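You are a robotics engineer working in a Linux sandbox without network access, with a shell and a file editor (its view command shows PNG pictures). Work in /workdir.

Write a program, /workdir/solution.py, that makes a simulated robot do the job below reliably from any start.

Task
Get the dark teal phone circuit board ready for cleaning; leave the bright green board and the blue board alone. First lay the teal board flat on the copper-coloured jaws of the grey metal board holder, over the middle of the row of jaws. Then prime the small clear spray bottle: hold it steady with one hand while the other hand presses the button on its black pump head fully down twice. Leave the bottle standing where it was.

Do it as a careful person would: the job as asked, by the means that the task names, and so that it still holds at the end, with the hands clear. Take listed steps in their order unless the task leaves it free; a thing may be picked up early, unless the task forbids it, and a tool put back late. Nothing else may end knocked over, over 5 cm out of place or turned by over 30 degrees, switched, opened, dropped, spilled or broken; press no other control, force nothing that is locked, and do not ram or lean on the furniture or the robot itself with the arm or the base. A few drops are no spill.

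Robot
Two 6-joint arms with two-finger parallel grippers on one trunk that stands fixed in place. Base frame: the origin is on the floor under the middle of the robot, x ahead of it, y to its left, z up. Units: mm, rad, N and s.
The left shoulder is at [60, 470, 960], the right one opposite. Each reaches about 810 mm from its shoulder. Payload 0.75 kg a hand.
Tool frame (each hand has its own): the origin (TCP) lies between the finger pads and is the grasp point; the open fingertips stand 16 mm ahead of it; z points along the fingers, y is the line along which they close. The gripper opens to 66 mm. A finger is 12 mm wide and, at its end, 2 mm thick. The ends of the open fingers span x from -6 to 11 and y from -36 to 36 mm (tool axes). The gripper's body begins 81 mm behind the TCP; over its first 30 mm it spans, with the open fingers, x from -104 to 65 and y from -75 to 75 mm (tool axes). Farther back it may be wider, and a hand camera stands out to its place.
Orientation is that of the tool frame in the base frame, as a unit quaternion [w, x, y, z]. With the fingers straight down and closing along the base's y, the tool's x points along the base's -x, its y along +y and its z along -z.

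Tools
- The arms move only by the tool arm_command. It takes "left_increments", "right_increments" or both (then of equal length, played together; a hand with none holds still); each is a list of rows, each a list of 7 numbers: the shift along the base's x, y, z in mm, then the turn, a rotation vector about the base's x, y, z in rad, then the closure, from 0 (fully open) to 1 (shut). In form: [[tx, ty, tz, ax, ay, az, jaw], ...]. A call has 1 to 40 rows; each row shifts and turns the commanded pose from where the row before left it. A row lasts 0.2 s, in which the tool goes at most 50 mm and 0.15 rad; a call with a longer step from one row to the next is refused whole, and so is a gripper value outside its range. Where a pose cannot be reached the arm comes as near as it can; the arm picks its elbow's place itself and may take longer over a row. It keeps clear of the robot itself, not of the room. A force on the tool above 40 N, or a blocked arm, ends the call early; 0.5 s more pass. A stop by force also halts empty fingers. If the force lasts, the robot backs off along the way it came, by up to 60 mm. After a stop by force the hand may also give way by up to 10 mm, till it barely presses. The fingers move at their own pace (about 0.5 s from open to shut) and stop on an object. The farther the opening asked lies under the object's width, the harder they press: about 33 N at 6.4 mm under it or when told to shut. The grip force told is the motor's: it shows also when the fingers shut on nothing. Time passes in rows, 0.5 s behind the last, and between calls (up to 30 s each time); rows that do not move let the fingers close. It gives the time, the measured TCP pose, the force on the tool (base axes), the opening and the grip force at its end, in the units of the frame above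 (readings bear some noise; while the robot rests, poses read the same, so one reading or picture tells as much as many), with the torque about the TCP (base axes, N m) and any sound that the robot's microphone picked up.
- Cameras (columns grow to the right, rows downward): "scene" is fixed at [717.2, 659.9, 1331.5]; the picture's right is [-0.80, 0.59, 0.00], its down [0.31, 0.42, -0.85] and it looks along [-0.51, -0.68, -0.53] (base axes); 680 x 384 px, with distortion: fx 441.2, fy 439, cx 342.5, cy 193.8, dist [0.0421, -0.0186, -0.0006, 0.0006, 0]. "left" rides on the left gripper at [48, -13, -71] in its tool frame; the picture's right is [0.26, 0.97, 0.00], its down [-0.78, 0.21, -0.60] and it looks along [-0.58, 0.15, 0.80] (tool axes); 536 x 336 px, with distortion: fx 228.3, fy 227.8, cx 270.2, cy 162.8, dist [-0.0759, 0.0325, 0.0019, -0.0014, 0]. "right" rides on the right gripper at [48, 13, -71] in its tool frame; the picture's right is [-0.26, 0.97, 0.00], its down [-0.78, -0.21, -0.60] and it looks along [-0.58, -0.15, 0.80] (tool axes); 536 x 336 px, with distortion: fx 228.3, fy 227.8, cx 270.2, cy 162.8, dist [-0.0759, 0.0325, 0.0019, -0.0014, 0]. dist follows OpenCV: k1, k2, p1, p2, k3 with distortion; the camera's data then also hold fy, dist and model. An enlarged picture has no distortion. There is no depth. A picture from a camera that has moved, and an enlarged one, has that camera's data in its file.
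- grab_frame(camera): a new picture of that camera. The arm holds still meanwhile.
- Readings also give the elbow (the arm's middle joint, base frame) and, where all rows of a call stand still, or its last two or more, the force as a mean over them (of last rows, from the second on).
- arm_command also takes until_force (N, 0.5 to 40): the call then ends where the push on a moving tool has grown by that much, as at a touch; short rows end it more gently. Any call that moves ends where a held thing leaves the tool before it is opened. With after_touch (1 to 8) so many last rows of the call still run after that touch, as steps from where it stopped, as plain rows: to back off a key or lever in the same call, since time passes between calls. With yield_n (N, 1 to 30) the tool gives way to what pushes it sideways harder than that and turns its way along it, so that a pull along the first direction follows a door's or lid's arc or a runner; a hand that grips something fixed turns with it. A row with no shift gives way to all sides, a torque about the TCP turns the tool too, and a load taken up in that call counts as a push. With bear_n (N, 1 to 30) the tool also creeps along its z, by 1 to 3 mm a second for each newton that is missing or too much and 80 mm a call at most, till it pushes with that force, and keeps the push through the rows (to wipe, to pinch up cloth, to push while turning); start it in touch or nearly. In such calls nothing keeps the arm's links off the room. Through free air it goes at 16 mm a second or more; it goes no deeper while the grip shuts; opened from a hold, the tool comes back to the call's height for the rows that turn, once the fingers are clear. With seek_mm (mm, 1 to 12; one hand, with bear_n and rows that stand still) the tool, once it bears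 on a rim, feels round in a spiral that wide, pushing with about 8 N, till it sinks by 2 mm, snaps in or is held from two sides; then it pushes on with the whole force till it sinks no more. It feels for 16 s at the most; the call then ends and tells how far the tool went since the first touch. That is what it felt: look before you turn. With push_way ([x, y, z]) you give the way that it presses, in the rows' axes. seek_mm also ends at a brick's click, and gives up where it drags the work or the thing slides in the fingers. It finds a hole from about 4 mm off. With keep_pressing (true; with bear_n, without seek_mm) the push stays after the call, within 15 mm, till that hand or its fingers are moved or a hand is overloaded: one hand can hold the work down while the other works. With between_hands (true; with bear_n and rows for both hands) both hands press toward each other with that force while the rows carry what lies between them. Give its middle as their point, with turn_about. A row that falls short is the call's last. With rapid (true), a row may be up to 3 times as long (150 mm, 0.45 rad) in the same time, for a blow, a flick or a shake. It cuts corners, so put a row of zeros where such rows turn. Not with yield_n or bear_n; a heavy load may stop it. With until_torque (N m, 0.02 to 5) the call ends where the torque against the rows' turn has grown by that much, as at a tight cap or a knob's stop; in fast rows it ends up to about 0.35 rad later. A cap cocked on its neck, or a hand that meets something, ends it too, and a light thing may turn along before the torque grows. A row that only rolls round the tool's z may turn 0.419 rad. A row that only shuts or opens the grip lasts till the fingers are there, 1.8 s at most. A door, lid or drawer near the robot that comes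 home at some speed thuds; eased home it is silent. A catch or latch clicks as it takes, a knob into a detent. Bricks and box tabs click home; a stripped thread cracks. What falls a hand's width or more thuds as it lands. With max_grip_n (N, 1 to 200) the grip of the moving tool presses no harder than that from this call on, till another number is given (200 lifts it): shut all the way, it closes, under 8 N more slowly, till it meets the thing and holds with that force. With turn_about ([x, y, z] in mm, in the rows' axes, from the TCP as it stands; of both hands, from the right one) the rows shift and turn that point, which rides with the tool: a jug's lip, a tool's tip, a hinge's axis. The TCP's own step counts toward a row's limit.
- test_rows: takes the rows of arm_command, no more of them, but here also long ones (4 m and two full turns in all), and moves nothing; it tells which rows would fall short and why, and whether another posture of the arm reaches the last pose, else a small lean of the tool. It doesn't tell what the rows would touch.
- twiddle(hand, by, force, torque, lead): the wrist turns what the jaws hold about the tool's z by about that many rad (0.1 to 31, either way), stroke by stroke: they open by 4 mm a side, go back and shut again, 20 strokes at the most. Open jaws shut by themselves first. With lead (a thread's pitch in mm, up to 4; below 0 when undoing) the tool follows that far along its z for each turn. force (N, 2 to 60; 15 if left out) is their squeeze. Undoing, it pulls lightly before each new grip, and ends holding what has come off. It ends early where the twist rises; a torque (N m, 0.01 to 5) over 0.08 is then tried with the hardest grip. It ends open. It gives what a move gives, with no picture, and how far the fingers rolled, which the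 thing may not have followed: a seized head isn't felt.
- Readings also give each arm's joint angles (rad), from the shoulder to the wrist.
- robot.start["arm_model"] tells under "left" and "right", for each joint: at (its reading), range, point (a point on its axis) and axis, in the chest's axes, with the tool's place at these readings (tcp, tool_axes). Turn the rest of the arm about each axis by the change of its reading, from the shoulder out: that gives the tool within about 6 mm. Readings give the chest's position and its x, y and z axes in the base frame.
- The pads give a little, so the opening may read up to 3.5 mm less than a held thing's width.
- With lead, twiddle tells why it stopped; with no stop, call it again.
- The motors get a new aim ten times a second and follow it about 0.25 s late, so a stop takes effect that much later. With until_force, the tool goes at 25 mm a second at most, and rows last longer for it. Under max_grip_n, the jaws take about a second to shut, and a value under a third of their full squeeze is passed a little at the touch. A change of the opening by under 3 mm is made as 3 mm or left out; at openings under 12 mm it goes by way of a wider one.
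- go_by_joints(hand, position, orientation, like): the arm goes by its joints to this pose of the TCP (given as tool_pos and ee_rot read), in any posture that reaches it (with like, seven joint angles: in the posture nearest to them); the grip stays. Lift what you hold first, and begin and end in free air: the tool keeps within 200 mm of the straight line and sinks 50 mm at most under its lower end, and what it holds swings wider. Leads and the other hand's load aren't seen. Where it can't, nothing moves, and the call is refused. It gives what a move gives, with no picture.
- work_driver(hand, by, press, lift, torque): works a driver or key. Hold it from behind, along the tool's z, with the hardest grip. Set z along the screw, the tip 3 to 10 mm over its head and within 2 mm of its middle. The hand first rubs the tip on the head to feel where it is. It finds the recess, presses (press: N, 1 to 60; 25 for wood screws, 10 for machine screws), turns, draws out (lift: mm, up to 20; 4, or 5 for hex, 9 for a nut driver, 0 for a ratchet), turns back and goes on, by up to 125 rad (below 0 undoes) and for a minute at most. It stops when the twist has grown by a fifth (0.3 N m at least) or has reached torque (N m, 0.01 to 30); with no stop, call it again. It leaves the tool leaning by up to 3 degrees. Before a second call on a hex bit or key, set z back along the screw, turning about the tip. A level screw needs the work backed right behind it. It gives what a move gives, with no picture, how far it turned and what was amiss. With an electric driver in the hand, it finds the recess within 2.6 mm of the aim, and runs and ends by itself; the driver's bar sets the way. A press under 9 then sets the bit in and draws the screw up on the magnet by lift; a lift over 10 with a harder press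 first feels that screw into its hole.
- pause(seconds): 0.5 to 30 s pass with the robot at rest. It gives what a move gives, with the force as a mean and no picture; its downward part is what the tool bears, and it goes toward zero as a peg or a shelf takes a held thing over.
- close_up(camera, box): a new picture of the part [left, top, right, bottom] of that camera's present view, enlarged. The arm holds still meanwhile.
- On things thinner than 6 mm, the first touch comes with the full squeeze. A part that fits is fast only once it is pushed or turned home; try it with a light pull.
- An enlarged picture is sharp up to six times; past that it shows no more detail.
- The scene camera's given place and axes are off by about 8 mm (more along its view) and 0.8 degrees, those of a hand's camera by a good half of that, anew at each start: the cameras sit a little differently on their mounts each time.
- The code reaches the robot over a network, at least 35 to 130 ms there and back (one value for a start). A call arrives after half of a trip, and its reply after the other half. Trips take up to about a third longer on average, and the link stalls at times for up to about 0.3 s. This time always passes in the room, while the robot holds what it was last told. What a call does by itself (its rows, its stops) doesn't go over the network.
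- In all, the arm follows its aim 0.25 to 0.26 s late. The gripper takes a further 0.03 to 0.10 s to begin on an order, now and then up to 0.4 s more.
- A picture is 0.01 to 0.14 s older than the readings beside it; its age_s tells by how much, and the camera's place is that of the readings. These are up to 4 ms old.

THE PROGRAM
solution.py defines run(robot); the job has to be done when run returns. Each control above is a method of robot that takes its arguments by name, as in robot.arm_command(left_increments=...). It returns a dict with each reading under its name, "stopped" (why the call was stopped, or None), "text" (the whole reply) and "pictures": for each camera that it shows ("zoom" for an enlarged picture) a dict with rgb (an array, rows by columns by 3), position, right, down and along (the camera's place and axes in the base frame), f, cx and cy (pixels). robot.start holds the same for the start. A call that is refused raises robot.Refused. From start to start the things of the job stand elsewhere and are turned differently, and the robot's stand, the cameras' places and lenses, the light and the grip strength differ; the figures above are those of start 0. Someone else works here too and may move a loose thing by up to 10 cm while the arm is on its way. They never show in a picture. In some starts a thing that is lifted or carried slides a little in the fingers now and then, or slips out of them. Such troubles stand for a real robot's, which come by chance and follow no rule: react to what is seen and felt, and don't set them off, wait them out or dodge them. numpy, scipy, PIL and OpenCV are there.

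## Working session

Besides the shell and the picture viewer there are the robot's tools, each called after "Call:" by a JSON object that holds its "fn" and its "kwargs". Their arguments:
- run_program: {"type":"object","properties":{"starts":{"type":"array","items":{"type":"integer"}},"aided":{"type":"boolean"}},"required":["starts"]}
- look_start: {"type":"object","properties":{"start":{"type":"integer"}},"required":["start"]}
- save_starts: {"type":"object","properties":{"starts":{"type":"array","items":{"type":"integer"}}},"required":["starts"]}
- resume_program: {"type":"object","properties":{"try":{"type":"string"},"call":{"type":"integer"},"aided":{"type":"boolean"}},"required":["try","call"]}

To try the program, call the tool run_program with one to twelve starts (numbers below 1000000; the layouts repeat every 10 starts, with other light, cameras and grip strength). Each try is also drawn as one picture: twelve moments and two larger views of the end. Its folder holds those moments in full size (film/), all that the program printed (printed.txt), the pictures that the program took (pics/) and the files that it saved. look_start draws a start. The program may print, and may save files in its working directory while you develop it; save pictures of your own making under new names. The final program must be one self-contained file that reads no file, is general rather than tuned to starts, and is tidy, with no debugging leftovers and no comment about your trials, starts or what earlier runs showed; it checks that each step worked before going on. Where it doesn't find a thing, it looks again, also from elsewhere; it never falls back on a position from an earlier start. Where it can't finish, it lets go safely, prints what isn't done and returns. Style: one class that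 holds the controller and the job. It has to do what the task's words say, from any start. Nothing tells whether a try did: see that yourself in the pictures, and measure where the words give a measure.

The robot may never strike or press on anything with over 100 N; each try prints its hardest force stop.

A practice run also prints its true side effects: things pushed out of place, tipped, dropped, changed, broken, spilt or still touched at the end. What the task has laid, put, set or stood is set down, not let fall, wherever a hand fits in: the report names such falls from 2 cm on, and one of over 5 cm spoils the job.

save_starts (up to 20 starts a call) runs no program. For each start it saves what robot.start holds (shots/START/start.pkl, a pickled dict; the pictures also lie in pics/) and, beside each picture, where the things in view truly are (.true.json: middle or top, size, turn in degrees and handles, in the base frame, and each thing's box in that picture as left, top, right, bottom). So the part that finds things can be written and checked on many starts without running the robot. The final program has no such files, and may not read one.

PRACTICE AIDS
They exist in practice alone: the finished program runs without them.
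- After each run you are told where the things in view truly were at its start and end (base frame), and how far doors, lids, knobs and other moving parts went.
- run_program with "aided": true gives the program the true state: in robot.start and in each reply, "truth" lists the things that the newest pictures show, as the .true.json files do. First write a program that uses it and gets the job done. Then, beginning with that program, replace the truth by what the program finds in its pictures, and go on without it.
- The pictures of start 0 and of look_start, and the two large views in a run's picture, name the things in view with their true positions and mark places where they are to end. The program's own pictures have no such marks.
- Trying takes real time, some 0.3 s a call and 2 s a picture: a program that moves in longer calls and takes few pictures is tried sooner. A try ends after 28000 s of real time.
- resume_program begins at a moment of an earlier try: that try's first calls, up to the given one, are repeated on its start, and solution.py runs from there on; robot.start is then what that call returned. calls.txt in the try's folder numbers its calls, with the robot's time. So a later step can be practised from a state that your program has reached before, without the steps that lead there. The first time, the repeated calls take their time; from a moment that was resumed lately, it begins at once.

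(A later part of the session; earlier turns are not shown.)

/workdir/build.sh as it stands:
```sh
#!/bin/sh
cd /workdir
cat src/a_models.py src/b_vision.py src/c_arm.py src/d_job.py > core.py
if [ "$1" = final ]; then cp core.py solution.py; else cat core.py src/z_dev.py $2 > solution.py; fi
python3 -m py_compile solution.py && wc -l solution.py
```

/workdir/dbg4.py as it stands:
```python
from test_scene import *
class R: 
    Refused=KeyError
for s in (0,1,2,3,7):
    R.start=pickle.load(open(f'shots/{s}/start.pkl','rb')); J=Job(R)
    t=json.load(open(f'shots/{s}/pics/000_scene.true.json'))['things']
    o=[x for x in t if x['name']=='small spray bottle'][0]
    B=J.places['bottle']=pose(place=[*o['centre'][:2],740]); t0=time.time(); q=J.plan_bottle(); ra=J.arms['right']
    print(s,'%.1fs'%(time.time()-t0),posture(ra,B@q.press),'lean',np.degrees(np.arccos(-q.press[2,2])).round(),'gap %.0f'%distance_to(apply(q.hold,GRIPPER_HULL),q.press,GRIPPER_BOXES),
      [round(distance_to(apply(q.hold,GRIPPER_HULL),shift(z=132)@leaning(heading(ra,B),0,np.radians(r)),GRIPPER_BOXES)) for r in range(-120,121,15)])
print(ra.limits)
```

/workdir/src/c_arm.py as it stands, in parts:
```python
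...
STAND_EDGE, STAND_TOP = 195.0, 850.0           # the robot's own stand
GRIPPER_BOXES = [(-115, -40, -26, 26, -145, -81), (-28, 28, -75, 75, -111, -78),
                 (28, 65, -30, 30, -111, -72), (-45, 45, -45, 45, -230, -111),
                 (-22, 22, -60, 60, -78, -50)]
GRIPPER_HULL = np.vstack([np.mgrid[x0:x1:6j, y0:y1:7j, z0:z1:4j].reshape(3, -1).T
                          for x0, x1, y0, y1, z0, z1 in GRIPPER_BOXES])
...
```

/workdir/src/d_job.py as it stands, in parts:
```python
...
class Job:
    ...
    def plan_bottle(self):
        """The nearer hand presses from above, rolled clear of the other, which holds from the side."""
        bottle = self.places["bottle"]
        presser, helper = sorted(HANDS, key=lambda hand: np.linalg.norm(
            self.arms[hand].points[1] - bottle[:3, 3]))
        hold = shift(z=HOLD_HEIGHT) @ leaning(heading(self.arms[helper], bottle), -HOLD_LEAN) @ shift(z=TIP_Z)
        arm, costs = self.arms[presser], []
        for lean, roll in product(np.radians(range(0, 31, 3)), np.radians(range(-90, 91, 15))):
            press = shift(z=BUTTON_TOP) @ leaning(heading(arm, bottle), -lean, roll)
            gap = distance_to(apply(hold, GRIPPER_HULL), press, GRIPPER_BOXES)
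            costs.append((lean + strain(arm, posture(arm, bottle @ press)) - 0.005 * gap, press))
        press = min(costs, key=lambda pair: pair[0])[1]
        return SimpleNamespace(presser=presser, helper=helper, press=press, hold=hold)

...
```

View /workdir/pics/a.png

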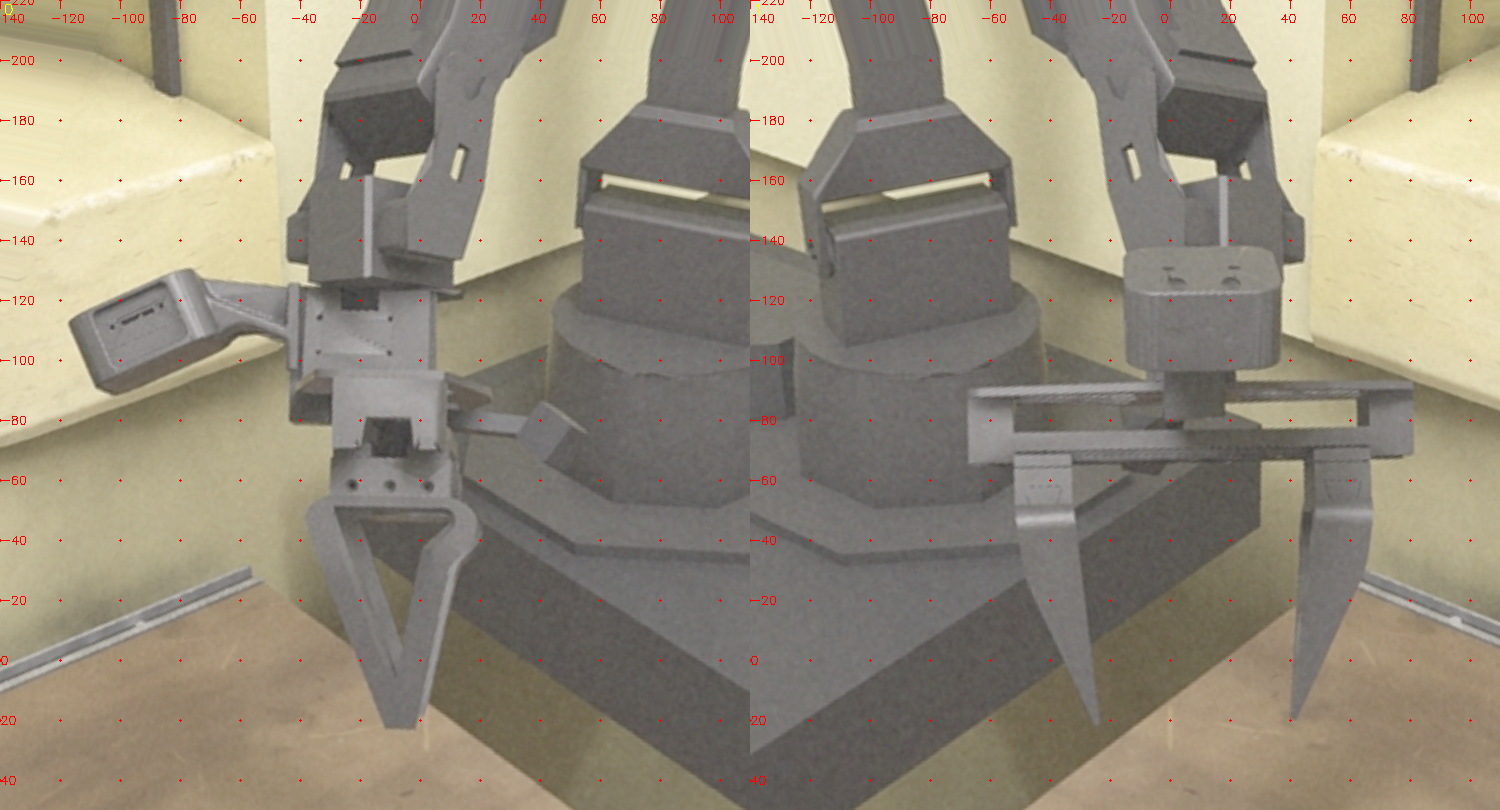

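```bash
cd /workdir && python3 - <<'EOF'
p='src/c_arm.py'; s=open(p).read()
a=s.index('GRIPPER_BOXES = ['); b=s.index('GRIPPER_HULL')
s=s[:a]+'''GRIPPER_BOXES = [(-108, -88, -24, 24, -127, -95), (-88, -30, -24, 24, -137, -103),
                 (-20, 20, -75, 75, -100, -72), (20, 65, -25, 25, -92, -71),
                 (-40, 40, -40, 40, -230, -80), (-28, 28, -60, 60, -72, -50)]
'''+s[b:]
open(p,'w').write(s)
p='src/d_job.py'; s=open(p).read()
s=s.replace("np.radians(range(-90, 91, 15))","np.radians(range(-120, 121, 15))")
open(p,'w').write(s)
EOF
./build.sh; python3 dbg4.py
```

```text
1130 solution.py
0 0.3s [ 0.79  0.78  0.95 -0.    1.2  -1.57] lean 12.0 gap 29 [14, 14, 15, 13, 11, 2, 0, 0, 0, 0, 0, 4, 18, 28, 30, 20, 6]
1 0.2s [ 0.79  0.67  1.14 -0.    1.33 -1.3 ] lean 0.0 gap 30 [14, 15, 14, 14, 5, 2, 0, 2, 0, 0, 0, 9, 22, 30, 26, 15, 0]
2 0.2s [ 0.73  0.77  0.95  0.    1.37 -1.57] lean 3.0 gap 30 [14, 14, 15, 14, 13, 3, 1, 1, 1, 0, 0, 2, 17, 28, 30, 21, 8]
3 0.2s [ 0.86  0.54  1.36  0.    1.24 -1.31] lean 0.0 gap 30 [14, 15, 14, 13, 3, 1, 1, 1, 0, 0, 2, 16, 27, 30, 21, 8, 0]
7 0.2s [ 0.92  0.69  1.11 -0.    1.35 -1.31] lean 0.0 gap 30 [14, 15, 13, 11, 2, 0, 0, 0, 0, 0, 4, 18, 28, 30, 20, 6, 0]
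[[-3.05 -1.82  0.5  -3.05 -1.83 -3.05]
 [ 3.05  1.22  3.11  3.05  2.2   3.05]]
```

Call:
{"fn": "run_program", "kwargs": {"starts": [25,27,21,30]}}

```text
start 25: the program ran to its end; ended at 230 s after 147 calls; force stops 0; side effects: none; picture: runs/014_start25/film.png
truly, at the start (base frame, mm): phone mainboard middle [456.0, 244.0, 742.0], turned 25.0 degrees; board holder jaws top [521.0, 50.0, 760.0], turned -90.0 degrees; small spray bottle middle [480.0, -100.0, 792.0], turned -90.0 degrees; spray button middle [480.0, -100.0, 865.0], slid to -0.0 (shut 0.0, open 4.0); spray pump head middle [480.0, -100.0, 800.0], turned -90.0 degrees; chip clamp slider middle [473.0, 95.0, 757.0], slid to 0.0 (shut 0.0, open 20.0); chip clamp lever middle [469.0, 33.0, 757.0], turned to 0.0 degrees (shut 0.0, open 80.0); left holder jaw middle [521.0, 79.0, 757.0], slid to 0.0 (shut -4.0, open 16.0); circuit board holder middle [501.0, 50.0, 752.0], turned -90.0 degrees; holder screw knob middle [521.0, 93.0, 751.0], turned to 0.0 degrees (shut -480.0, open 1920.0); right holder jaw middle [521.0, 21.0, 757.0], slid to -0.0 (shut -4.0, open 16.0)
truly, at the end (base frame, mm): phone mainboard middle [522.0, 49.0, 766.0], turned -90.0 degrees; board holder jaws top [521.0, 50.0, 760.0], turned -90.0 degrees; small spray bottle middle [481.0, -99.0, 792.0], turned -91.0 degrees; spray button middle [481.0, -99.0, 865.0], slid to -0.0 (shut 0.0, open 4.0); spray pump head middle [481.0, -99.0, 800.0], turned -91.0 degrees; chip clamp slider middle [473.0, 95.0, 757.0], slid to 0.0 (shut 0.0, open 20.0); chip clamp lever middle [469.0, 33.0, 757.0], turned to 0.0 degrees (shut 0.0, open 80.0); left holder jaw middle [521.0, 79.0, 757.0], slid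 to 0.0 (shut -4.0, open 16.0); circuit board holder middle [501.0, 50.0, 752.0], turned -90.0 degrees; holder screw knob middle [521.0, 93.0, 751.0], turned to 0.0 degrees (shut -480.0, open 1920.0); right holder jaw middle [521.0, 21.0, 757.0], slid to 0.0 (shut -4.0, open 16.0)
truly, parts that move: spray button slides from 0 (shut) to 4 (open) mm: -0 at the start, -0 to 4.4 on the way, -0 at the end; chip clamp slider slides from 0 (shut) to 20 (open) mm: 0 at the start, 0 to 0 on the way, 0 at the end; chip clamp lever turns from 0 (shut) to 80 (open) degrees: 0 at the start, 0 to 0 on the way, 0 at the end; left holder jaw slides from -4 (shut) to 16 (open) mm: 0 at the start, 0 to 0 on the way, 0 at the end; holder screw knob turns from -480 (shut) to 1920 (open) degrees: 0 at the start, 0 to 0 on the way, 0 at the end; right holder jaw slides from -4 (shut) to 16 (open) mm: -0 at the start, -0 to -0 on the way, 0 at the end
Letting go, since the board has moved.
Done: the teal board lies on the holder and the bottle is primed.

start 27: the program ran to its end; ended at 205 s after 131 calls; force stops 0; side effects: none; picture: runs/014_start27/film.png
truly, at the start (base frame, mm): phone mainboard middle [307.0, 279.0, 742.0], turned -34.0 degrees; board holder jaws top [421.0, 100.0, 760.0], turned -90.0 degrees; small spray bottle middle [380.0, -50.0, 792.0], turned -90.0 degrees; spray button middle [380.0, -50.0, 865.0], slid to -0.0 (shut 0.0, open 4.0); spray pump head middle [380.0, -50.0, 800.0], turned -90.0 degrees; chip clamp lever middle [369.0, 83.0, 757.0], turned to 0.0 degrees (shut 0.0, open 80.0); right holder jaw middle [421.0, 71.0, 757.0], slid to -0.0 (shut -4.0, open 16.0); circuit board holder middle [401.0, 100.0,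 752.0], turned -90.0 degrees; left holder jaw middle [421.0, 129.0, 757.0], slid to 0.0 (shut -4.0, open 16.0); chip clamp slider middle [373.0, 146.0, 757.0], slid to 0.0 (shut 0.0, open 20.0); holder screw knob middle [421.0, 143.0, 751.0], turned to 0.0 degrees (shut -480.0, open 1920.0); microfibre cloth middle [603.0, -52.0, 743.0], its own corners [[505.0, 41.0, 743.0], [509.0, -145.0, 743.0], [695.0, -142.0, 743.0], [691.0, 44.0, 743.0]], 100% lying open; phone mainboard middle [535.0, -266.0, 746.0], turned -89.0 degrees; board tray middle [565.0, -265.0, 747.0], turned -88.0 degrees; cotton swab middle [588.0, 330.0, 742.0], turned -138.0 degrees; phone mainboard middle [600.0, -264.0, 746.0], turned -86.0 degrees
truly, at the end (base frame, mm): phone mainboard middle [422.0, 99.0, 766.0], turned 90.0 degrees; board holder jaws top [421.0, 100.0, 760.0], turned -90.0 degrees; small spray bottle middle [377.0, -51.0, 792.0], turned -89.0 degrees; spray button middle [377.0, -51.0, 865.0], slid to -0.0 (shut 0.0, open 4.0); spray pump head middle [377.0, -51.0, 800.0], turned -89.0 degrees; chip clamp lever middle [369.0, 83.0, 757.0], turned to 0.0 degrees (shut 0.0, open 80.0); right holder jaw middle [421.0, 71.0, 757.0], slid to -0.0 (shut -4.0, open 16.0); circuit board holder middle [401.0, 100.0, 752.0], turned -90.0 degrees; left holder jaw middle [421.0, 129.0, 757.0], slid to -0.0 (shut -4.0, open 16.0); chip clamp slider middle [373.0, 145.0, 757.0], slid to 0.0 (shut 0.0, open 20.0); holder screw knob middle [421.0, 143.0, 751.0], turned to -0.0 degrees (shut -480.0, open 1920.0); microfibre cloth middle [603.0, -52.0, 743.0], its own corners [[505.0, 41.0, 743.0], [509.0, -145.0, 743.0], [695.0, -142.0, 743.0], [691.0, 44.0, 743.0]], 100% lying open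; phone mainboard middle [535.0, -266.0, 746.0], turned -89.0 degrees; board tray middle [565.0, -265.0, 747.0], turned -88.0 degrees; phone mainboard middle [600.0, -264.0, 746.0], turned -86.0 degrees; cotton swab middle [626.0, 268.0, 742.0], turned -96.0 degrees
truly, parts that move: spray button slides from 0 (shut) to 4 (open) mm: -0 at the start, -0 to 4.4 on the way, -0 at the end; chip clamp lever turns from 0 (shut) to 80 (open) degrees: 0 at the start, 0 to 0 on the way, 0 at the end; right holder jaw slides from -4 (shut) to 16 (open) mm: -0 at the start, -0 to -0 on the way, -0 at the end; left holder jaw slides from -4 (shut) to 16 (open) mm: 0 at the start, 0 to 0 on the way, -0 at the end; chip clamp slider slides from 0 (shut) to 20 (open) mm: 0 at the start, 0 to 0 on the way, 0 at the end; holder screw knob turns from -480 (shut) to 1920 (open) degrees: 0 at the start, 0 to 0 on the way, -0 at the end
Done: the teal board lies on the holder and the bottle is primed.

start 21: the program ran to its end; ended at 210 s after 143 calls; force stops 0; side effects: none; picture: runs/014_start21/film.png
truly, at the start (base frame, mm): phone mainboard middle [517.0, 237.0, 742.0], turned 118.0 degrees; board holder jaws top [471.0, 50.0, 760.0], turned -90.0 degrees; small spray bottle middle [430.0, -100.0, 792.0], turned -90.0 degrees; spray button middle [430.0, -100.0, 865.0], slid to -0.0 (shut 0.0, open 4.0); spray pump head middle [430.0, -100.0, 800.0], turned -90.0 degrees; chip clamp lever middle [419.0, 33.0, 757.0], turned to 0.0 degrees (shut 0.0, open 80.0); right holder jaw middle [471.0, 21.0, 757.0], slid to -0.0 (shut -4.0, open 16.0); circuit board holder middle [451.0, 50.0, 752.0], turned -90.0 degrees; chip clamp slider middle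 [423.0, 96.0, 757.0], slid to 0.0 (shut 0.0, open 20.0); left holder jaw middle [471.0, 79.0, 757.0], slid to 0.0 (shut -4.0, open 16.0); holder screw knob middle [471.0, 93.0, 751.0], turned to 0.0 degrees (shut -480.0, open 1920.0); phone mainboard middle [585.0, -316.0, 746.0], turned -89.0 degrees; microfibre cloth middle [653.0, -102.0, 743.0], its own corners [[555.0, -9.0, 743.0], [559.0, -195.0, 743.0], [745.0, -192.0, 743.0], [741.0, -6.0, 743.0]], 100% lying open; board tray middle [615.0, -315.0, 747.0], turned -88.0 degrees
truly, at the end (base frame, mm): phone mainboard middle [472.0, 51.0, 766.0], turned 91.0 degrees; board holder jaws top [471.0, 50.0, 760.0], turned -90.0 degrees; small spray bottle middle [431.0, -99.0, 792.0], turned -90.0 degrees; spray button middle [431.0, -99.0, 865.0], slid to -0.0 (shut 0.0, open 4.0); spray pump head middle [431.0, -99.0, 800.0], turned -90.0 degrees; chip clamp lever middle [419.0, 33.0, 757.0], turned to 0.0 degrees (shut 0.0, open 80.0); right holder jaw middle [471.0, 21.0, 757.0], slid to -0.0 (shut -4.0, open 16.0); circuit board holder middle [450.0, 50.0, 752.0], turned -90.0 degrees; chip clamp slider middle [423.0, 95.0, 757.0], slid to 0.0 (shut 0.0, open 20.0); left holder jaw middle [471.0, 79.0, 757.0], slid to -0.0 (shut -4.0, open 16.0); holder screw knob middle [471.0, 93.0, 751.0], turned to -0.0 degrees (shut -480.0, open 1920.0); phone mainboard middle [585.0, -316.0, 746.0], turned -89.0 degrees; microfibre cloth middle [653.0, -102.0, 743.0], its own corners [[555.0, -9.0, 743.0], [559.0, -195.0, 743.0], [745.0, -192.0, 743.0], [741.0, -6.0, 743.0]], 100% lying open; board tray middle [615.0, -315.0, 747.0], turned -88.0 degrees
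truly, parts that move: spray button slides from 0 (shut) to 4 (open) mm: -0 at the start, -0 to 4.4 on the way, -0 at the end; chip clamp lever turns from 0 (shut) to 80 (open) degrees: 0 at the start, 0 to 0 on the way, 0 at the end; right holder jaw slides from -4 (shut) to 16 (open) mm: -0 at the start, -0 to -0 on the way, -0 at the end; chip clamp slider slides from 0 (shut) to 20 (open) mm: 0 at the start, 0 to 0 on the way, 0 at the end; left holder jaw slides from -4 (shut) to 16 (open) mm: 0 at the start, 0 to 0 on the way, -0 at the end; holder screw knob turns from -480 (shut) to 1920 (open) degrees: 0 at the start, 0 to 0 on the way, -0 at the end
Letting go, since the board has moved.
Done: the teal board lies on the holder and the bottle is primed.

start 30: the program ran to its end; ended at 382 s after 256 calls; force stops 7, the hardest at 40 N; side effects: none; picture: runs/014_start30/film.png
truly, at the start (base frame, mm): phone mainboard middle [354.0, 294.0, 742.0], turned 97.0 degrees; board holder jaws top [521.0, 100.0, 760.0], turned -90.0 degrees; small spray bottle middle [480.0, -50.0, 792.0], turned -90.0 degrees; spray button middle [480.0, -50.0, 865.0], slid to -0.0 (shut 0.0, open 4.0); spray pump head middle [480.0, -50.0, 800.0], turned -90.0 degrees; chip clamp lever middle [469.0, 83.0, 757.0], turned to 0.0 degrees (shut 0.0, open 80.0); chip clamp slider middle [473.0, 146.0, 757.0], slid to 0.0 (shut 0.0, open 20.0); right holder jaw middle [521.0, 71.0, 757.0], slid to -0.0 (shut -4.0, open 16.0); circuit board holder middle [501.0, 100.0, 752.0], turned -90.0 degrees; left holder jaw middle [521.0, 129.0, 757.0], slid to 0.0 (shut -4.0, open 16.0); holder screw knob middle [521.0, 143.0, 751.0], turned to 0.0 degrees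 (shut -480.0, open 1920.0)
truly, at the end (base frame, mm): phone mainboard middle [430.0, 197.0, 748.0], turned 96.0 degrees; board holder jaws top [521.0, 100.0, 760.0], turned -90.0 degrees; small spray bottle middle [480.0, -50.0, 792.0], turned -90.0 degrees; spray button middle [480.0, -50.0, 865.0], slid to -0.0 (shut 0.0, open 4.0); spray pump head middle [480.0, -50.0, 800.0], turned -90.0 degrees; chip clamp lever middle [469.0, 83.0, 757.0], turned to 0.0 degrees (shut 0.0, open 80.0); chip clamp slider middle [473.0, 145.0, 757.0], slid to 0.0 (shut 0.0, open 20.0); right holder jaw middle [521.0, 71.0, 757.0], slid to -0.0 (shut -4.0, open 16.0); circuit board holder middle [501.0, 100.0, 752.0], turned -90.0 degrees; left holder jaw middle [521.0, 129.0, 757.0], slid to 0.0 (shut -4.0, open 16.0); holder screw knob middle [521.0, 143.0, 751.0], turned to 0.0 degrees (shut -480.0, open 1920.0)
truly, parts that move: spray button slides from 0 (shut) to 4 (open) mm: -0 at the start, -0 to -0 on the way, -0 at the end; chip clamp lever turns from 0 (shut) to 80 (open) degrees: 0 at the start, 0 to 0 on the way, 0 at the end; chip clamp slider slides from 0 (shut) to 20 (open) mm: 0 at the start, 0 to 0 on the way, 0 at the end; right holder jaw slides from -4 (shut) to 16 (open) mm: -0 at the start, -0 to -0 on the way, -0 at the end; left holder jaw slides from -4 (shut) to 16 (open) mm: 0 at the start, 0 to 0 on the way, 0 at the end; holder screw knob turns from -480 (shut) to 1920 (open) degrees: 0 at the start, 0 to 0 on the way, 0 at the end
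Letting go, since the board has moved.
Letting go, since a move was stopped: stopped in row 4 (left hand): the held thing left the tool; the commanded pose is now the measured one.
Letting go, since a move was stopped: stopped in row 7 (left hand): the held thing left the tool; the commanded pose is now the measured one.
Letting go, since a move was stopped: stopped in row 3 (left hand): the force on the tool passed its limit at 40 N (the readings are from after the stop); the commanded pose is now the measured one.
Letting go, since a move was stopped: stopped in row 3 (left hand): the force on the tool passed its limit at 40 N (the readings are from after the stop); the commanded pose is now the measured one.
Letting go, since a move was stopped: stopped in row 3 (left hand): the force on the tool passed its limit at 40 N (the readings are from after the stop); the commanded pose is now the measured one.
Letting go, since a move was stopped: stopped in row 3 (left hand): the force on the tool passed its limit at 40 N (the readings are from after the stop); the commanded pose is now the measured one.
Letting go, since a move was stopped: stopped in row 3 (left hand): the force on the tool passed its limit at 40 N (the readings are from after the stop); the commanded pose is now the measured one.
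Letting go, since a move was stopped: stopped in row 3 (left hand): the force on the tool passed its limit at 40 N (the readings are from after the stop); the commanded pose is now the measured one.
Letting go, since a move was stopped: stopped in row 3 (left hand): the force on the tool passed its limit at 40 N (the readings are from after the stop); the commanded pose is now the measured one.
Not done: the teal board is not on the holder, and the bottle is not primed.
```

```bash
cd /workdir && cat runs/014_start30/notes.txt | head -150; ls runs/014_start30 runs/014_start30/pics | head -120
```

```text
  #0 scene bottle n 8 match 0.85 shown 1.00 [460.1 -65.4 736.6]/[-0.2  0.7  2.5] d [-3.9 -3.4 -3.4]/[-0.2  0.7  2.5]
  #1 scene bottle n 7 match 0.87 shown 1.00 [461.1 -64.1 737.5]/[-0.5  1.   2.9] d [1.  1.3 0.9]/[-0.3  0.3  0.4]
  #2 scene board n 8 match 0.64 shown 1.00 [ 621.  -273.4  746.4]/[ -0.6  -0.  -87.8] d [3.  4.6 6.4]/[-0.4  0.4  2.2]
  #3 scene board n 13 match 0.82 shown 1.00 [ 618.3 -278.5  739. ]/[ -0.6   0.2 -88.3] d [-2.7 -5.2 -7.4]/[ 0.1  0.2 -0.5]
  #4 scene board n 13 match 0.94 shown 1.00 [331.7 278.5 736.7]/[ 0.3  0.7 97.8] d [-2.4  0.8 -2.8]/[-0.1  0.5  0.1]
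  #5 scene holder n 8 match 0.77 shown 1.00 [498.5  84.5 731.7]/[ -0.1   0.5 -89.9] d [-5.5 -1.5 -8.3]/[0.3 0.4 0.1]
  #6 scene holder n 13 match 0.76 shown 1.00 [496.8  84.6 728. ]/[ -0.7   0.1 -89.2] d [-1.6  0.1 -3.7]/[-0.6  0.1  0.6]
 plan left lean -10.0 toolx 1.0 end -1.0
   c9 t12.1 left rows 10 at [329.2 317.9 849.1] err [-1.2  1.7 -2.8]/[ 0.4  0.6 -0.1] F [ 2.5 -1.2  6.6]
 calib #7 left match 0.98 [ 0.3 -2.1  2.2]/[-0.3 -0.   0.1]
  #8 left board n 25 match 0.61 shown 1.00 [350.6 296.6 741.6]/[ 3.1  1.1 99.9] d [0.49, 0.48, 0.48, 0.31, 0.31]
  #9 left board n 13 match 0.78 shown 1.00 [351.  296.2 740.8]/[ 2.4  1.7 99.9] d [ 0.4 -0.4 -0.8]/[-0.8 -0.2  0. ]
 plan left lean -10.0 toolx 1.0 end -1.0
   c13 t23.2 left rows 10 at [330.1 317.7 955.2] err [ 0.9 -0.4  0.2]/[-0.5 -0.6 -0.1] F [  0.1  -0.5 -11.1]
   c15 t27.3 left rows 8 at [503.1 127.9 875.7] err [-0.8  1.8  0.3]/[ 0.2  0.3 -0. ] F [-17.   11.9  -0.2]
  #10 left holder n 25 match 0.75 shown 0.88 [518.2 103.4 738.9]/[ -0.5   1.4 -87.8] d [0.58, 0.37, 0.32, 0.29, 0.29]
  #11 left holder n 13 match 0.76 shown 0.88 [518.3 103.5 739.4]/[ -0.6   1.1 -87.7] d [0.1 0.1 0.5]/[-0.3 -0.2  0.1]
 SEAT False [-199.3 -159.3   -2.7] tilt 1.5 yaw -7.6
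   c18 t30.6 left rows 7 at [517.6 112.2 822.5] err [-1.9  1.  -1.9]/[ 0.2 -0.3 -0. ] F [-21.1  16.1   2.2]
  #12 left holder n 13 match 0.79 shown 0.76 [520.1 103.3 740.2]/[ -0.9   1.2 -87.6] d [ 1.8 -0.3  0.8]/[-0.2  0.3  0.1]
   c20 t34.4 left rows 13 at [491.3 134.6 952.5] err [ 5.  -2.4 -2.5]/[-0.2  0.2  0.5] F [ -2.4   0.4 -10. ]
   c22 t39.5 left rows 13 at [349.4 307.3 805.2] err [-3.   2.5 -2. ]/[0.1 0.2 0.2] F [ 3.6 -2.9  7.1]
  #13 left board n 13 match 0.95 shown 0.94 [352.9 295.4 741.4]/[ 2.   1.9 99.9] d [ 1.8 -0.8  0.6]/[-0.4 -0.1  0. ]
 pinch [1. 0.] (50, 66)
   c24 t41.5 left rows 5 at [350.  299.6 777.2] err [-3.6 -0.6 -0.9]/[-0.3  0.2 -0.2] F [-8.7  4.9  6.8]
   c25 t42.7 left rows 3 at [355.3 301.3 778.2] err [1.7 1.1 0.1]/[0.1 0.1 0.1] F [-12.5   4.5   3.2]
  #14 left board n 13 match 0.08 shown 0.94 [362.  295.4 738.8]/[  0.6   2.7 101.9] d [ 9.2  0.  -2.6]/[-1.3 -0.5  2. ]
  #15 left board n 25 match 0.65 shown 0.99 [409.5 232.7 740.8]/[ 2.9  1.9 99.4] d [0.52, 0.38, 0.34, 0.33, 0.33]
  #16 left board n 13 match 0.89 shown 0.99 [411.2 230.6 739.3]/[ 2.   1.7 99.5] d [ 1.7 -2.  -1.5]/[-0.4 -0.7  0.1]
 RECOVER RuntimeError: the board has moved ['lay_board', 'pick_board', 'approach']
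   c29 t45.9 left rows 5 at [357.8 306.6 817.9] err [ 1.7 -1.5  0.7]/[-0.1 -0.6  0.2] F [ -2.5  -0.5 -12.4]
 plan left lean -15.0 toolx 1.0 end -1.0
   c30 t49.3 left rows 8 at [405.8 277.2 844.9] err [-2.   0.2 -3.4]/[ 0.1  0.4 -0.1] F [-12.4   4.3   1.1]
  #17 left board n 25 match 0.67 shown 1.00 [406.2 227.8 743.5]/[ 2.8  1.4 98.9] d [0.53, 0.38, 0.34, 0.33, 0.28]
  #18 left board n 13 match 0.86 shown 1.00 [406.7 226.8 742. ]/[ 2.   2.3 99.1] d [ 0.5 -1.  -1.5]/[-1.  -0.   0.2]
 plan left lean -15.0 toolx 1.0 end -1.0
   c33 t54.3 left rows 11 at [410.2 276.1 954.6] err [ 4.4 -0.8 -0.4]/[-0.4 -0.2  0.3] F [ -1.    0.2 -10. ]
   c35 t58.1 left rows 8 at [519.8 150.  874.2] err [-1.4  0.2  1.5]/[-0.3  0.1 -0.2] F [-9.1  6.3  3.4]
  #19 left holder n 25 match 0.70 shown 0.90 [518.7 101.1 740. ]/[ -1.    1.3 -88. ] d [0.55, 0.55, 0.38, 0.31, 0.3]
  #20 left holder n 13 match 0.77 shown 0.90 [518.6 102.  740.4]/[ -1.1   1.2 -87.8] d [-0.1  0.9  0.3]/[-0.2  0.   0.2]
 SEAT False [-129.  -107.    -1.4] tilt 1.2 yaw -6.9
   c38 t61.4 left rows 7 at [518.1 117.5 822.2] err [-2.2  2.2 -2.6]/[0.2 0.4 0.1] F [-19.7  12.9   1.7]
  #21 left holder n 13 match 0.79 shown 0.77 [520.1 102.3 740.1]/[ -1.2   1.5 -87.8] d [ 1.5  0.3 -0.3]/[ 0.1  0.2 -0.1]
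   c40 t65.2 left rows 13 at [507.9 127.3 951.3] err [ 5.7 -2.4 -3.7]/[ 0.1  0.1 -0.3] F [-0.5 -0.4 -8.8]
   c42 t69.9 left rows 12 at [405.2 243.3 806.1] err [-2.3  1.6 -1.5]/[0.5 0.3 0.1] F [ 4.5 -1.4  5.2]
  #22 left board n 13 match 0.95 shown 0.93 [407.  228.  741.2]/[ 2.1  2.1 99.1] d [ 0.3  1.2 -0.8]/[ 0.2 -0.1  0. ]
 pinch [1. 0.] (50, 66)
   c44 t71.9 left rows 5 at [405.1 234.9 778.5] err [-2.3 -1.   0.6]/[-0.4 -0.  -0.1] F [-6.8  4.5  5.9]
   c45 t73.0 left rows 3 at [407.4 237.3 776.9] err [-0.   1.4 -1. ]/[0.1 0.1 0.2] F [-14.    5.1   2.4]
  #23 left board n 13 match 0.94 shown 0.94 [408.3 227.8 741.5]/[ 2.1  2.  99.2] d [ 1.2 -0.1  0.3]/[ 0.1 -0.   0.1]
   c47 t74.6 left rows 3 at [407.4 232.1 765.6] err [-1.2 -0.3 -0. ]/[ 0.  -0.1  0.2] F [-9.6  5.3  6.6]
  #24 left board n 13 match 0.94 shown 0.92 [408.4 228.1 741.3]/[ 2.2  1.9 99.3] d [ 0.1  0.3 -0.2]/[0.1 0.  0. ]
   c49 t76.3 left rows 3 at [408.2 231.3 758.1] err [-0.4  0.5  1.9]/[ 0.1 -0.1  0.1] F [-14.5   9.7  11.7]
   c50 t77.4 left rows 3 at [408.8 231.4 758.3] err [0.2 0.6 2.1]/[-0.2  0.1  0.3] F [-21.8  14.5  16.4]
 grip c51 left (0, 20.0) w 49.1 19.4 at [412.4 230.9 758.1]
   c52 t80.6 left rows 4 at [407.3 229.7 770.7] err [-1.4 -1.1 -5. ]/[ 0.5  0.4 -0.4] F [  7.4  -4.  -10.3]
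   c53 t81.8 left rows 3 at [408.8 230.8 777.6] err [ 0.1 -0.   1.9]/[-0.3 -0.1  0.1] F [13.1 -8.3 -8.7]
  #25 left board n 13 match 0.96 shown 0.88 [409.  228.  760.8]/[ 2.4  2.1 99.6] d [ 0.5 -0.   0.6]/[0.3 0.3 0.2]
 load w 49.1 tips in board [  1.2  25.1   0.6   1.  -24.9   0.8] lean -15.2
   ! 55 arm_command 84.5 stopped in row 4 (left hand): the held thing left the tool; the commanded pose is now the measured one [] F [1.9, -0.5, 0.7] [-6.4, -7.0, -4.6] at [410.0, 230.6, 798.7] [335.3, -114.3, 1049.3]
 RECOVER RuntimeError: a move was stopped: stopped in row 4 (left hand): the held thing left the tool; the commanded pose is now the measured one ['lay_board', 'put_board', 'carry_to', 'move']
 grip c56 left (66,) w 66.0 0.0 at [410.1 230.2 798.9]
   c57 t87.6 left rows 5 at [410.2 242.2 834. ] err [ 0.1  1.4 -3.5]/[0.6 0.3 0. ] F [ -2.1  -1.  -10.4]
 plan left lean -15.0 toolx 1.0 end -1.0
   c58 t90.6 left rows 6 at [409.8 272.4 863.3] err [ 2.8 -1.8  2.6]/[-0.3 -0.3 -0.2] F [13.8 -7.4 -6.6]
  #26 left board n 25 match 0.54 shown 1.00 [405.3 227.5 743.7]/[ 3.7  1.4 99.9] d [0.44, 0.43, 0.32, 0.31, 0.31]
  #27 left board n 13 match 0.79 shown 1.00 [405.8 226.4 741.9]/[  2.2   2.2 100.1] d [ 0.5 -1.  -1.8]/[-1.4 -0.6  0.2]
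 plan left lean -15.0 toolx 1.0 end -1.0
   c61 t95.2 left rows 9 at [408.9 273.1 953.5] err [-0.8  0.7 -1.5]/[0.1 0.4 0.5] F [ -0.8  -0.3 -10.4]
   c63 t99.0 left rows 8 at [521.1 149.2 873.6] err [-1.3  0.2  1. ]/[ 0.3  0.1 -0.4] F [-9.7  5.7  2.2]
  #28 left holder n 25 match 0.71 shown 0.90 [518.4 101.8 739.8]/[ -1.2   1.5 -87.9] d [0.55, 0.55, 0.37, 0.36, 0.3]
  #29 left holder n 13 match 0.77 shown 0.90 [518.6 101.9 740.3]/[ -1.2   1.3 -87.8] d [0.2 0.1 0.6]/[-0.1 -0.2  0.1]
 SEAT False [-128.8 -107.9   -1.5] tilt 1.2 yaw -7.8
   c66 t102.3 left rows 7 at [520.1 115.9 823.4] err [-0.3  0.7 -1.4]/[-0.2 -0.2  0.2] F [ 1.6 -0.5  4.2]
  #30 left holder n 13 match 0.80 shown 0.73 [519.8 102.7 740.2]/[ -1.3   1.4 -87.8] d [ 1.2  0.7 -0.2]/[-0.1  0.2 -0. ]
   c68 t105.9 left rows 12 at [508.5 126.1 951. ] err [ 4.2 -2.1 -4. ]/[0.4 0.3 0.2] F [-3.8  1.8 -9.1]
   c70 t110.6 left rows 12 at [403.3 243.1 806.1] err [-3.1  1.9 -1.5]/[0.1 0.2 0.5] F [ 4.2 -0.9  6.5]
  #31 left board n 13 match 0.94 shown 0.93 [407.5 227.9 741.2]/[  2.2   2.  100.3] d [ 1.7  1.5 -0.7]/[ 0.1 -0.1  0.2]
 pinch [1. 0.] (50, 66)
   c72 t112.6 left rows 5 at [404.4 235.9 776.8] err [-3.4  0.1 -1.1]/[-0.2  0.2 -0.4] F [-10.7   6.    6.5]
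   c73 t113.8 left rows 3 at [407.1 235.6 777.8] err [-0.7 -0.2 -0.1]/[ 0.1 -0.1 -0.1] F [-12.4   5.6   3.1]
  #32 left board n 13 match 0.95 shown 0.93 [408.3 227.8 741.2]/[  2.1   2.  100.3] d [ 0.8 -0.1  0. ]/[ 0.  -0.1  0. ]
   c75 t115.4 left rows 3 at [408.7 232.1 765.4] err [ 0.2 -0.2 -0. ]/[0.  0.3 0.3] F [-10.3   8.    5.7]
   c76 t116.6 left rows 3 at [410.2 231.2 765.4] err [ 1.7 -1.1 -0. ]/[-0.3 -0.5  0.1] F [12.4 -5.3 -8.5]
   c77 t117.8 left rows 3 at [410.  231.9 766.3] err [ 1.5 -0.4  0.9]/[-0.2 -0.6 -0.1] F [12.5 -6.6 -9. ]
   c78 t118.9 left rows 3 at [406.9 233.1 764.9] err [-1.6  0.8 -0.5]/[0.5 0.3 0. ] F [-10.5   5.1   3.9]
  #33 left board n 13 match 0.94 shown 0.93 [408.8 227.8 741.4]/[  2.2   1.9 100.3] d [0.5 0.  0.2]/[0.1 0.  0. ]
   c80 t120.6 left rows 3 at [407.  232.  758.4] err [-2.   1.4  2.1]/[0.1 0.4 0.2] F [-16.9  12.5  17. ]
   c81 t121.8 left rows 3 at [408.1 231.6 758.5] err [-0.9  1.1  2.2]/[-0.3  0.4  0.8] F [-17.3  12.2  22.7]
 grip c82 left (0, 20.0) w 49.1 19.7 at [413.6 230.1 758.2]
   c83 t124.9 left rows 4 at [406.3 230.3 770.7] err [-2.8 -0.3 -5.1]/[ 0.3  0.4 -0.1] F [  6.1  -2.8 -10.7]
   c84 t126.1 left rows 3 at [409.7 231.6 776. ] err [0.6 1.1 0.2]/[-0.1 -0.1 -0. ] F [-0.2 -0.7 -9.5]
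  #34 left board n 13 match 0.95 shown 0.88 [409.7 228.4 759.4]/[  2.7   1.7 100.5] d [ 0.2 -0.5  0.8]/[0.4 0.3 0.2]
 load w 49.1 tips in board [  1.7  25.1   0.7   1.4 -24.9   0.9] lean -15.4
   c86 t127.9 left rows 4 at [409.9 231.1 797.7] err [ 0.2 -0.5  0. ]/[-0.  -0.1  0.2] F [-3.3  1.3 -9.2]
   ! 87 arm_command 130.7 stopped in row 7 (left hand): the held thing left the tool; the commanded pose is now the measured one [] F [1.9, 0.5, 0.6] [-5.4, -6.9, -5.6] at [456.3, 179.6, 794.2] [335.3, -114.2, 1049.4]
 RECOVER RuntimeError: a move was stopped: stopped in row 7 (left hand): the held thing left the tool; the commanded pose is now the measured one ['lay_board', 'put_board', 'carry_to', 'move']
 grip c88 left (66,) w 65.9 0.0 at [456.4 180.  794. ]
   c89 t134.1 left rows 6 at [456.7 188.9 829.2] err [ 0.1 -1.4 -3.4]/[0.1 0.4 0.4] F [13.1 -8.8 -7. ]
 plan left lean -15.0 toolx 1.0 end -1.0
   c90 t137.1 left rows 6 at [457.4 222.6 862.2] err [2.5 0.1 1.3]/[-0.1  0.  -0.2] F [15.9 -9.  -4.8]
  #35 left board n 25 match 0.76 shown 0.81 [427.3 197.  749.3]/[-9.4 -9.  97.8] d [0.58, 0.43, 0.34, 0.32, 0.31]
  #36 left board n 13 match 0.93 shown 0.82 [427.6 197.  749.5]/[-10.7 -10.2  98. ] d [0.3 0.  0.2]/[-0.  -1.6  0.2]
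 plan left lean -15.0 toolx 1.0 end -1.0
   c93 t142.1 left rows 10 at [519.4 150.4 868.3] err [-2.6  0.8 -4.2]/[0.3 0.3 0.1] F [-21.2  13.9  -1.3]
  #37 left holder n 25 match 0.65 shown 0.89 [519.1 101.8 740.2]/[ -0.8   1.5 -87.9] d [0.51, 0.51, 0.35, 0.28, 0.28]
  #38 left holder n 13 match 0.78 shown 0.89 [519.3 101.6 740.4]/[ -1.2   1.3 -87.8] d [ 0.1 -0.1  0.2]/[-0.4  0.1  0.1]
 SEAT False [-98.9 -88.1   6.5] tilt 14.6 yaw -6.0
   c96 t145.4 left rows 7 at [519.2 117.5 824.8] err [-1.9  2.5 -0. ]/[ 0.2 -0.  -0.1] F [-17.   12.3   2.9]
  #39 left holder n 13 match 0.80 shown 0.75 [520.1 102.4 740.4]/[ -1.2   1.4 -87.8] d [0.9 0.8 0. ]/[ 0.1  0.1 -0.1]
   c98 t149.0 left rows 12 at [509.1 126.  952.9] err [ 5.4 -3.5 -2.1]/[-0.1  0.   0.2] F [-3.3  0.8 -9.6]
   c100 t153.9 left rows 12 at [406.7 213.6 812.7] err [-4.   2.8 -0.4]/[0.4 0.3 0.3] F [ 3.5 -2.2  7. ]
   c101 t155.0 left rows 3 at [410.7 211.8 811.4] err [-0.   1.  -1.7]/[-0.1 -0.2 -0.1] F [-9.3  6.2  4.1]
  #40 left board n 13 match 0.97 shown 0.89 [430.1 201.8 745.4]/[-11.2 -10.9  98.4] d [ 2.5  4.8 -4.1]/[ 0.1 -0.7  0.5]
 pinch [1. 0.] (50, 66)
   c103 t157.0 left rows 5 at [417.8 209.  779.6] err [-2.4 -0.1 -1.3]/[-0.1  0.1 -0. ] F [-11.4   6.3   6.3]
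   c104 t158.2 left rows 3 at [422.2 209.4 781.6] err [2.  0.3 0.7]/[-0.2 -0.1  0.3] F [-12.1   7.8   3.4]
  #41 left board n 13 match 0.91 shown 0.92 [431.5 202.2 745.5]/[-10.9 -10.9  98.6] d [1.3 0.4 0.2]/[0.2 0.2 0.2]
   c106 t159.8 left rows 3 at [422.  204.9 769. ] err [-3.1 -1.4  0.1]/[ 0.1  0.1 -0.2] F [-10.2   7.8   6.3]
   c107 t161.0 left rows 3 at [427.8 205.7 769.6] err [ 2.7 -0.6  0.7]/[-0.3 -0.2  0. ] F [-6.5  3.5  6.4]
   c108 t162.2 left rows 3 at [425.5 206.4 769.8] err [0.4 0.1 0.9]/[ 0.1 -0.2  0. ] F [10.8 -6.2 -8.5]
  #42 left board n 13 match 0.90 shown 0.93 [431.8 201.8 745.8]/[-11.  -10.8  98.5] d [ 0.3 -0.5  0.2]/[-0.1 -0.  -0.1]
   c110 t163.8 left rows 3 at [424.8 204.9 764.7] err [-3.1  0.7  4.5]/[-0.2  0.3 -0.4] F [-22.7  16.1  23.4]
   ! 111 arm_command 164.9 stopped in row 3 (left hand): the force on the tool passed its limit at 40 N (the readings are from after the stop); the commanded pose is now the measured one [] F [0.1, -0.4, 2.9] [-5.4, -7.6, -5.5] at [424.6, 204.7, 764.7] [335.3, -114.2, 1049.4]
 RECOVER RuntimeError: a move was stopped: stopped in row 3 (left hand): the force on the tool passed its limit at 40 N (the readings are from after the stop); the commanded pose is now the measured one ['lay_board', 'pick_board', 'move', 'follow']
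   c112 t166.7 left rows 6 at [416.2 213.9 800.5] err [ 1.9 -0.6 -1.6]/[ 0.2 -0.3  0.3] F [11.6 -7.3 -9.2]
 plan left lean -15.0 toolx 1.0 end -1.0
   c113 t169.8 left rows 7 at [400.  245.3 852.6] err [ 0.9 -1.   2. ]/[-0.2 -0.  -0.3] F [11.5 -7.9 -7.1]
  #43 left board n 25 match 0.80 shown 1.00 [429.  201.7 745.7]/[-11.2 -11.4  98.3] d [0.64, 0.64, 0.63, 0.32, 0.29]
  #44 left board n 13 match 0.96 shown 1.00 [429.5 201.2 745.2]/[-11.3 -10.6  98.4] d [ 0.5 -0.6 -0.5]/[-0.6  0.4  0. ]
 plan left lean -15.0 toolx 1.0 end -1.0
   c116 t174.6 left rows 10 at [399.9 245.6 953.5] err [ 0.   0.4 -1.5]/[-0.1  0.2  0.1] F [-0.2 -1.  -9.9]
   c118 t178.6 left rows 8 at [519.8 150.2 872.8] err [-2.4  1.  -0.1]/[ 0.1  0.6 -0. ] F [-16.9   9.7   0.8]
  #45 left holder n 25 match 0.68 shown 0.89 [518.8 101.9 739.9]/[ -1.2   1.6 -87.9] d [0.53, 0.53, 0.38, 0.3, 0.29]
  #46 left holder n 13 match 0.78 shown 0.90 [519.  101.9 740.4]/[ -1.1   1.2 -87.8] d [0.3 0.  0.5]/[-0.2 -0.3  0.1]
 SEAT False [-102.6  -85.7    2.5] tilt 15.1 yaw -6.5
   c121 t181.9 left rows 7 at [518.3 115.1 823.4] err [-2.4 -0.1 -1.5]/[ 0.1 -0.1 -0.3] F [-19.   14.4   2.8]
  #47 left holder n 13 match 0.79 shown 0.74 [519.9 102.3 740.3]/[ -1.3   1.4 -87.9] d [ 0.8  0.4 -0.1]/[-0.   0.2 -0.1]
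   c123 t185.4 left rows 12 at [509.2 125.6 953.1] err [ 6.4 -1.7 -1.9]/[ 0.1 -0.1  0.3] F [ 4.1 -3.3 -6. ]
   c125 t190.3 left rows 12 at [408.6 216.5 808.1] err [-3.2  1.6 -0.6]/[ 0.3 -0.2  0.3] F [ 4.2 -1.6  7.8]
  #48 left board n 13 match 0.95 shown 0.93 [430.5 202.1 745.4]/[-11.1 -10.8  98.5] d [1.  1.  0.2]/[0.2 0.  0.1]
 pinch [1. 0.] (50, 66)
   c127 t192.3 left rows 5 at [418.3 212.3 779.2] err [-2.4  2.9 -1.7]/[-0.1  0.1  0.1] F [-10.9   6.5   6. ]
   c128 t193.5 left rows 3 at [422.2 208.4 780.6] err [ 1.5 -1.  -0.3]/[ 0.1 -0.1  0.1] F [-12.1   9.    3. ]
  #49 left board n 13 match 0.92 shown 0.92 [431.4 201.6 745.9]/[-10.9 -10.8  98.4] d [ 0.9 -0.5  0.5]/[ 0.1  0.1 -0. ]
   c130 t195.1 left rows 3 at [423.2 206.3 768. ] err [-1.9  0.6 -1.3]/[-0.1  0.  -0.2] F [-9.4  7.   6.4]
   c131 t196.2 left rows 3 at [426.3 205.6 769.3] err [ 1.2 -0.1  0. ]/[0.  0.1 0.2] F [-12.6   8.9   3.9]
  #50 left board n 13 match 0.90 shown 0.92 [431.6 201.7 746. ]/[-10.9 -10.8  98.5] d [0.2 0.1 0.1]/[-0.  0.  0.]
   c133 t197.8 left rows 3 at [426.4 204.8 764.9] err [-1.3  0.6  4.5]/[ 0.   0.1 -0.2] F [-13.8  10.5  16.6]
   ! 134 arm_command 199.0 stopped in row 3 (left hand): the force on the tool passed its limit at 40 N (the readings are from after the stop); the commanded pose is now the measured one [] F [-1.7, 0.7, 3.5] [-4.7, -6.9, -5.1] at [426.3, 204.6, 764.7] [335.3, -114.2, 1049.4]
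runs/014_start30:
calls.txt
film
film.png
log.pkl
moves.pkl
notes.txt
pics
printed.txt
solution.py

runs/014_start30/pics:
000_left.json
000_left.png
000_right.json
000_right.png
000_scene.json
000_scene.png
001_scene.json
001_scene.png
002_zoom.json
002_zoom.png
003_scene.json
003_scene.png
004_zoom.json
004_zoom.png
005_zoom.json
005_zoom.png
006_scene.json
006_scene.png
007_zoom.json
007_zoom.png
011_zoom.json
011_zoom.png
012_left.json
012_left.png
014_zoom.json
014_zoom.png
019_left.json
019_left.png
020_zoom.json
020_zoom.png
023_zoom.json
023_zoom.png
028_zoom.json
028_zoom.png
032_zoom.json
032_zoom.png
033_left.json
033_left.png
034_zoom.json
034_zoom.png
038_left.json
038_left.png
039_zoom.json
039_zoom.png
044_left.json
044_left.png
045_zoom.json
045_zoom.png
048_zoom.json
048_zoom.png
053_zoom.json
053_zoom.png
057_zoom.json
057_zoom.png
059_zoom.json
059_zoom.png
066_zoom.json
066_zoom.png
073_left.json
073_left.png
074_zoom.json
074_zoom.png
079_left.json
079_left.png
080_zoom.json
080_zoom.png
083_zoom.json
083_zoom.png
088_zoom.json
088_zoom.png
091_zoom.json
091_zoom.png
097_zoom.json
097_zoom.png
104_zoom.json
104_zoom.png
111_left.json
111_left.png
112_zoom.json
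112_zoom.png
115_left.json
115_left.png
116_zoom.json
116_zoom.png
119_zoom.json
119_zoom.png
125_zoom.json
125_zoom.png
128_zoom.json
128_zoom.png
133_zoom.json
133_zoom.png
138_left.json
138_left.png
139_zoom.json
139_zoom.png
144_left.json
144_left.png
145_zoom.json
145_zoom.png
147_zoom.json
147_zoom.png
152_zoom.json
152_zoom.png
155_zoom.json
155_zoom.png
159_zoom.json
159_zoom.png
```

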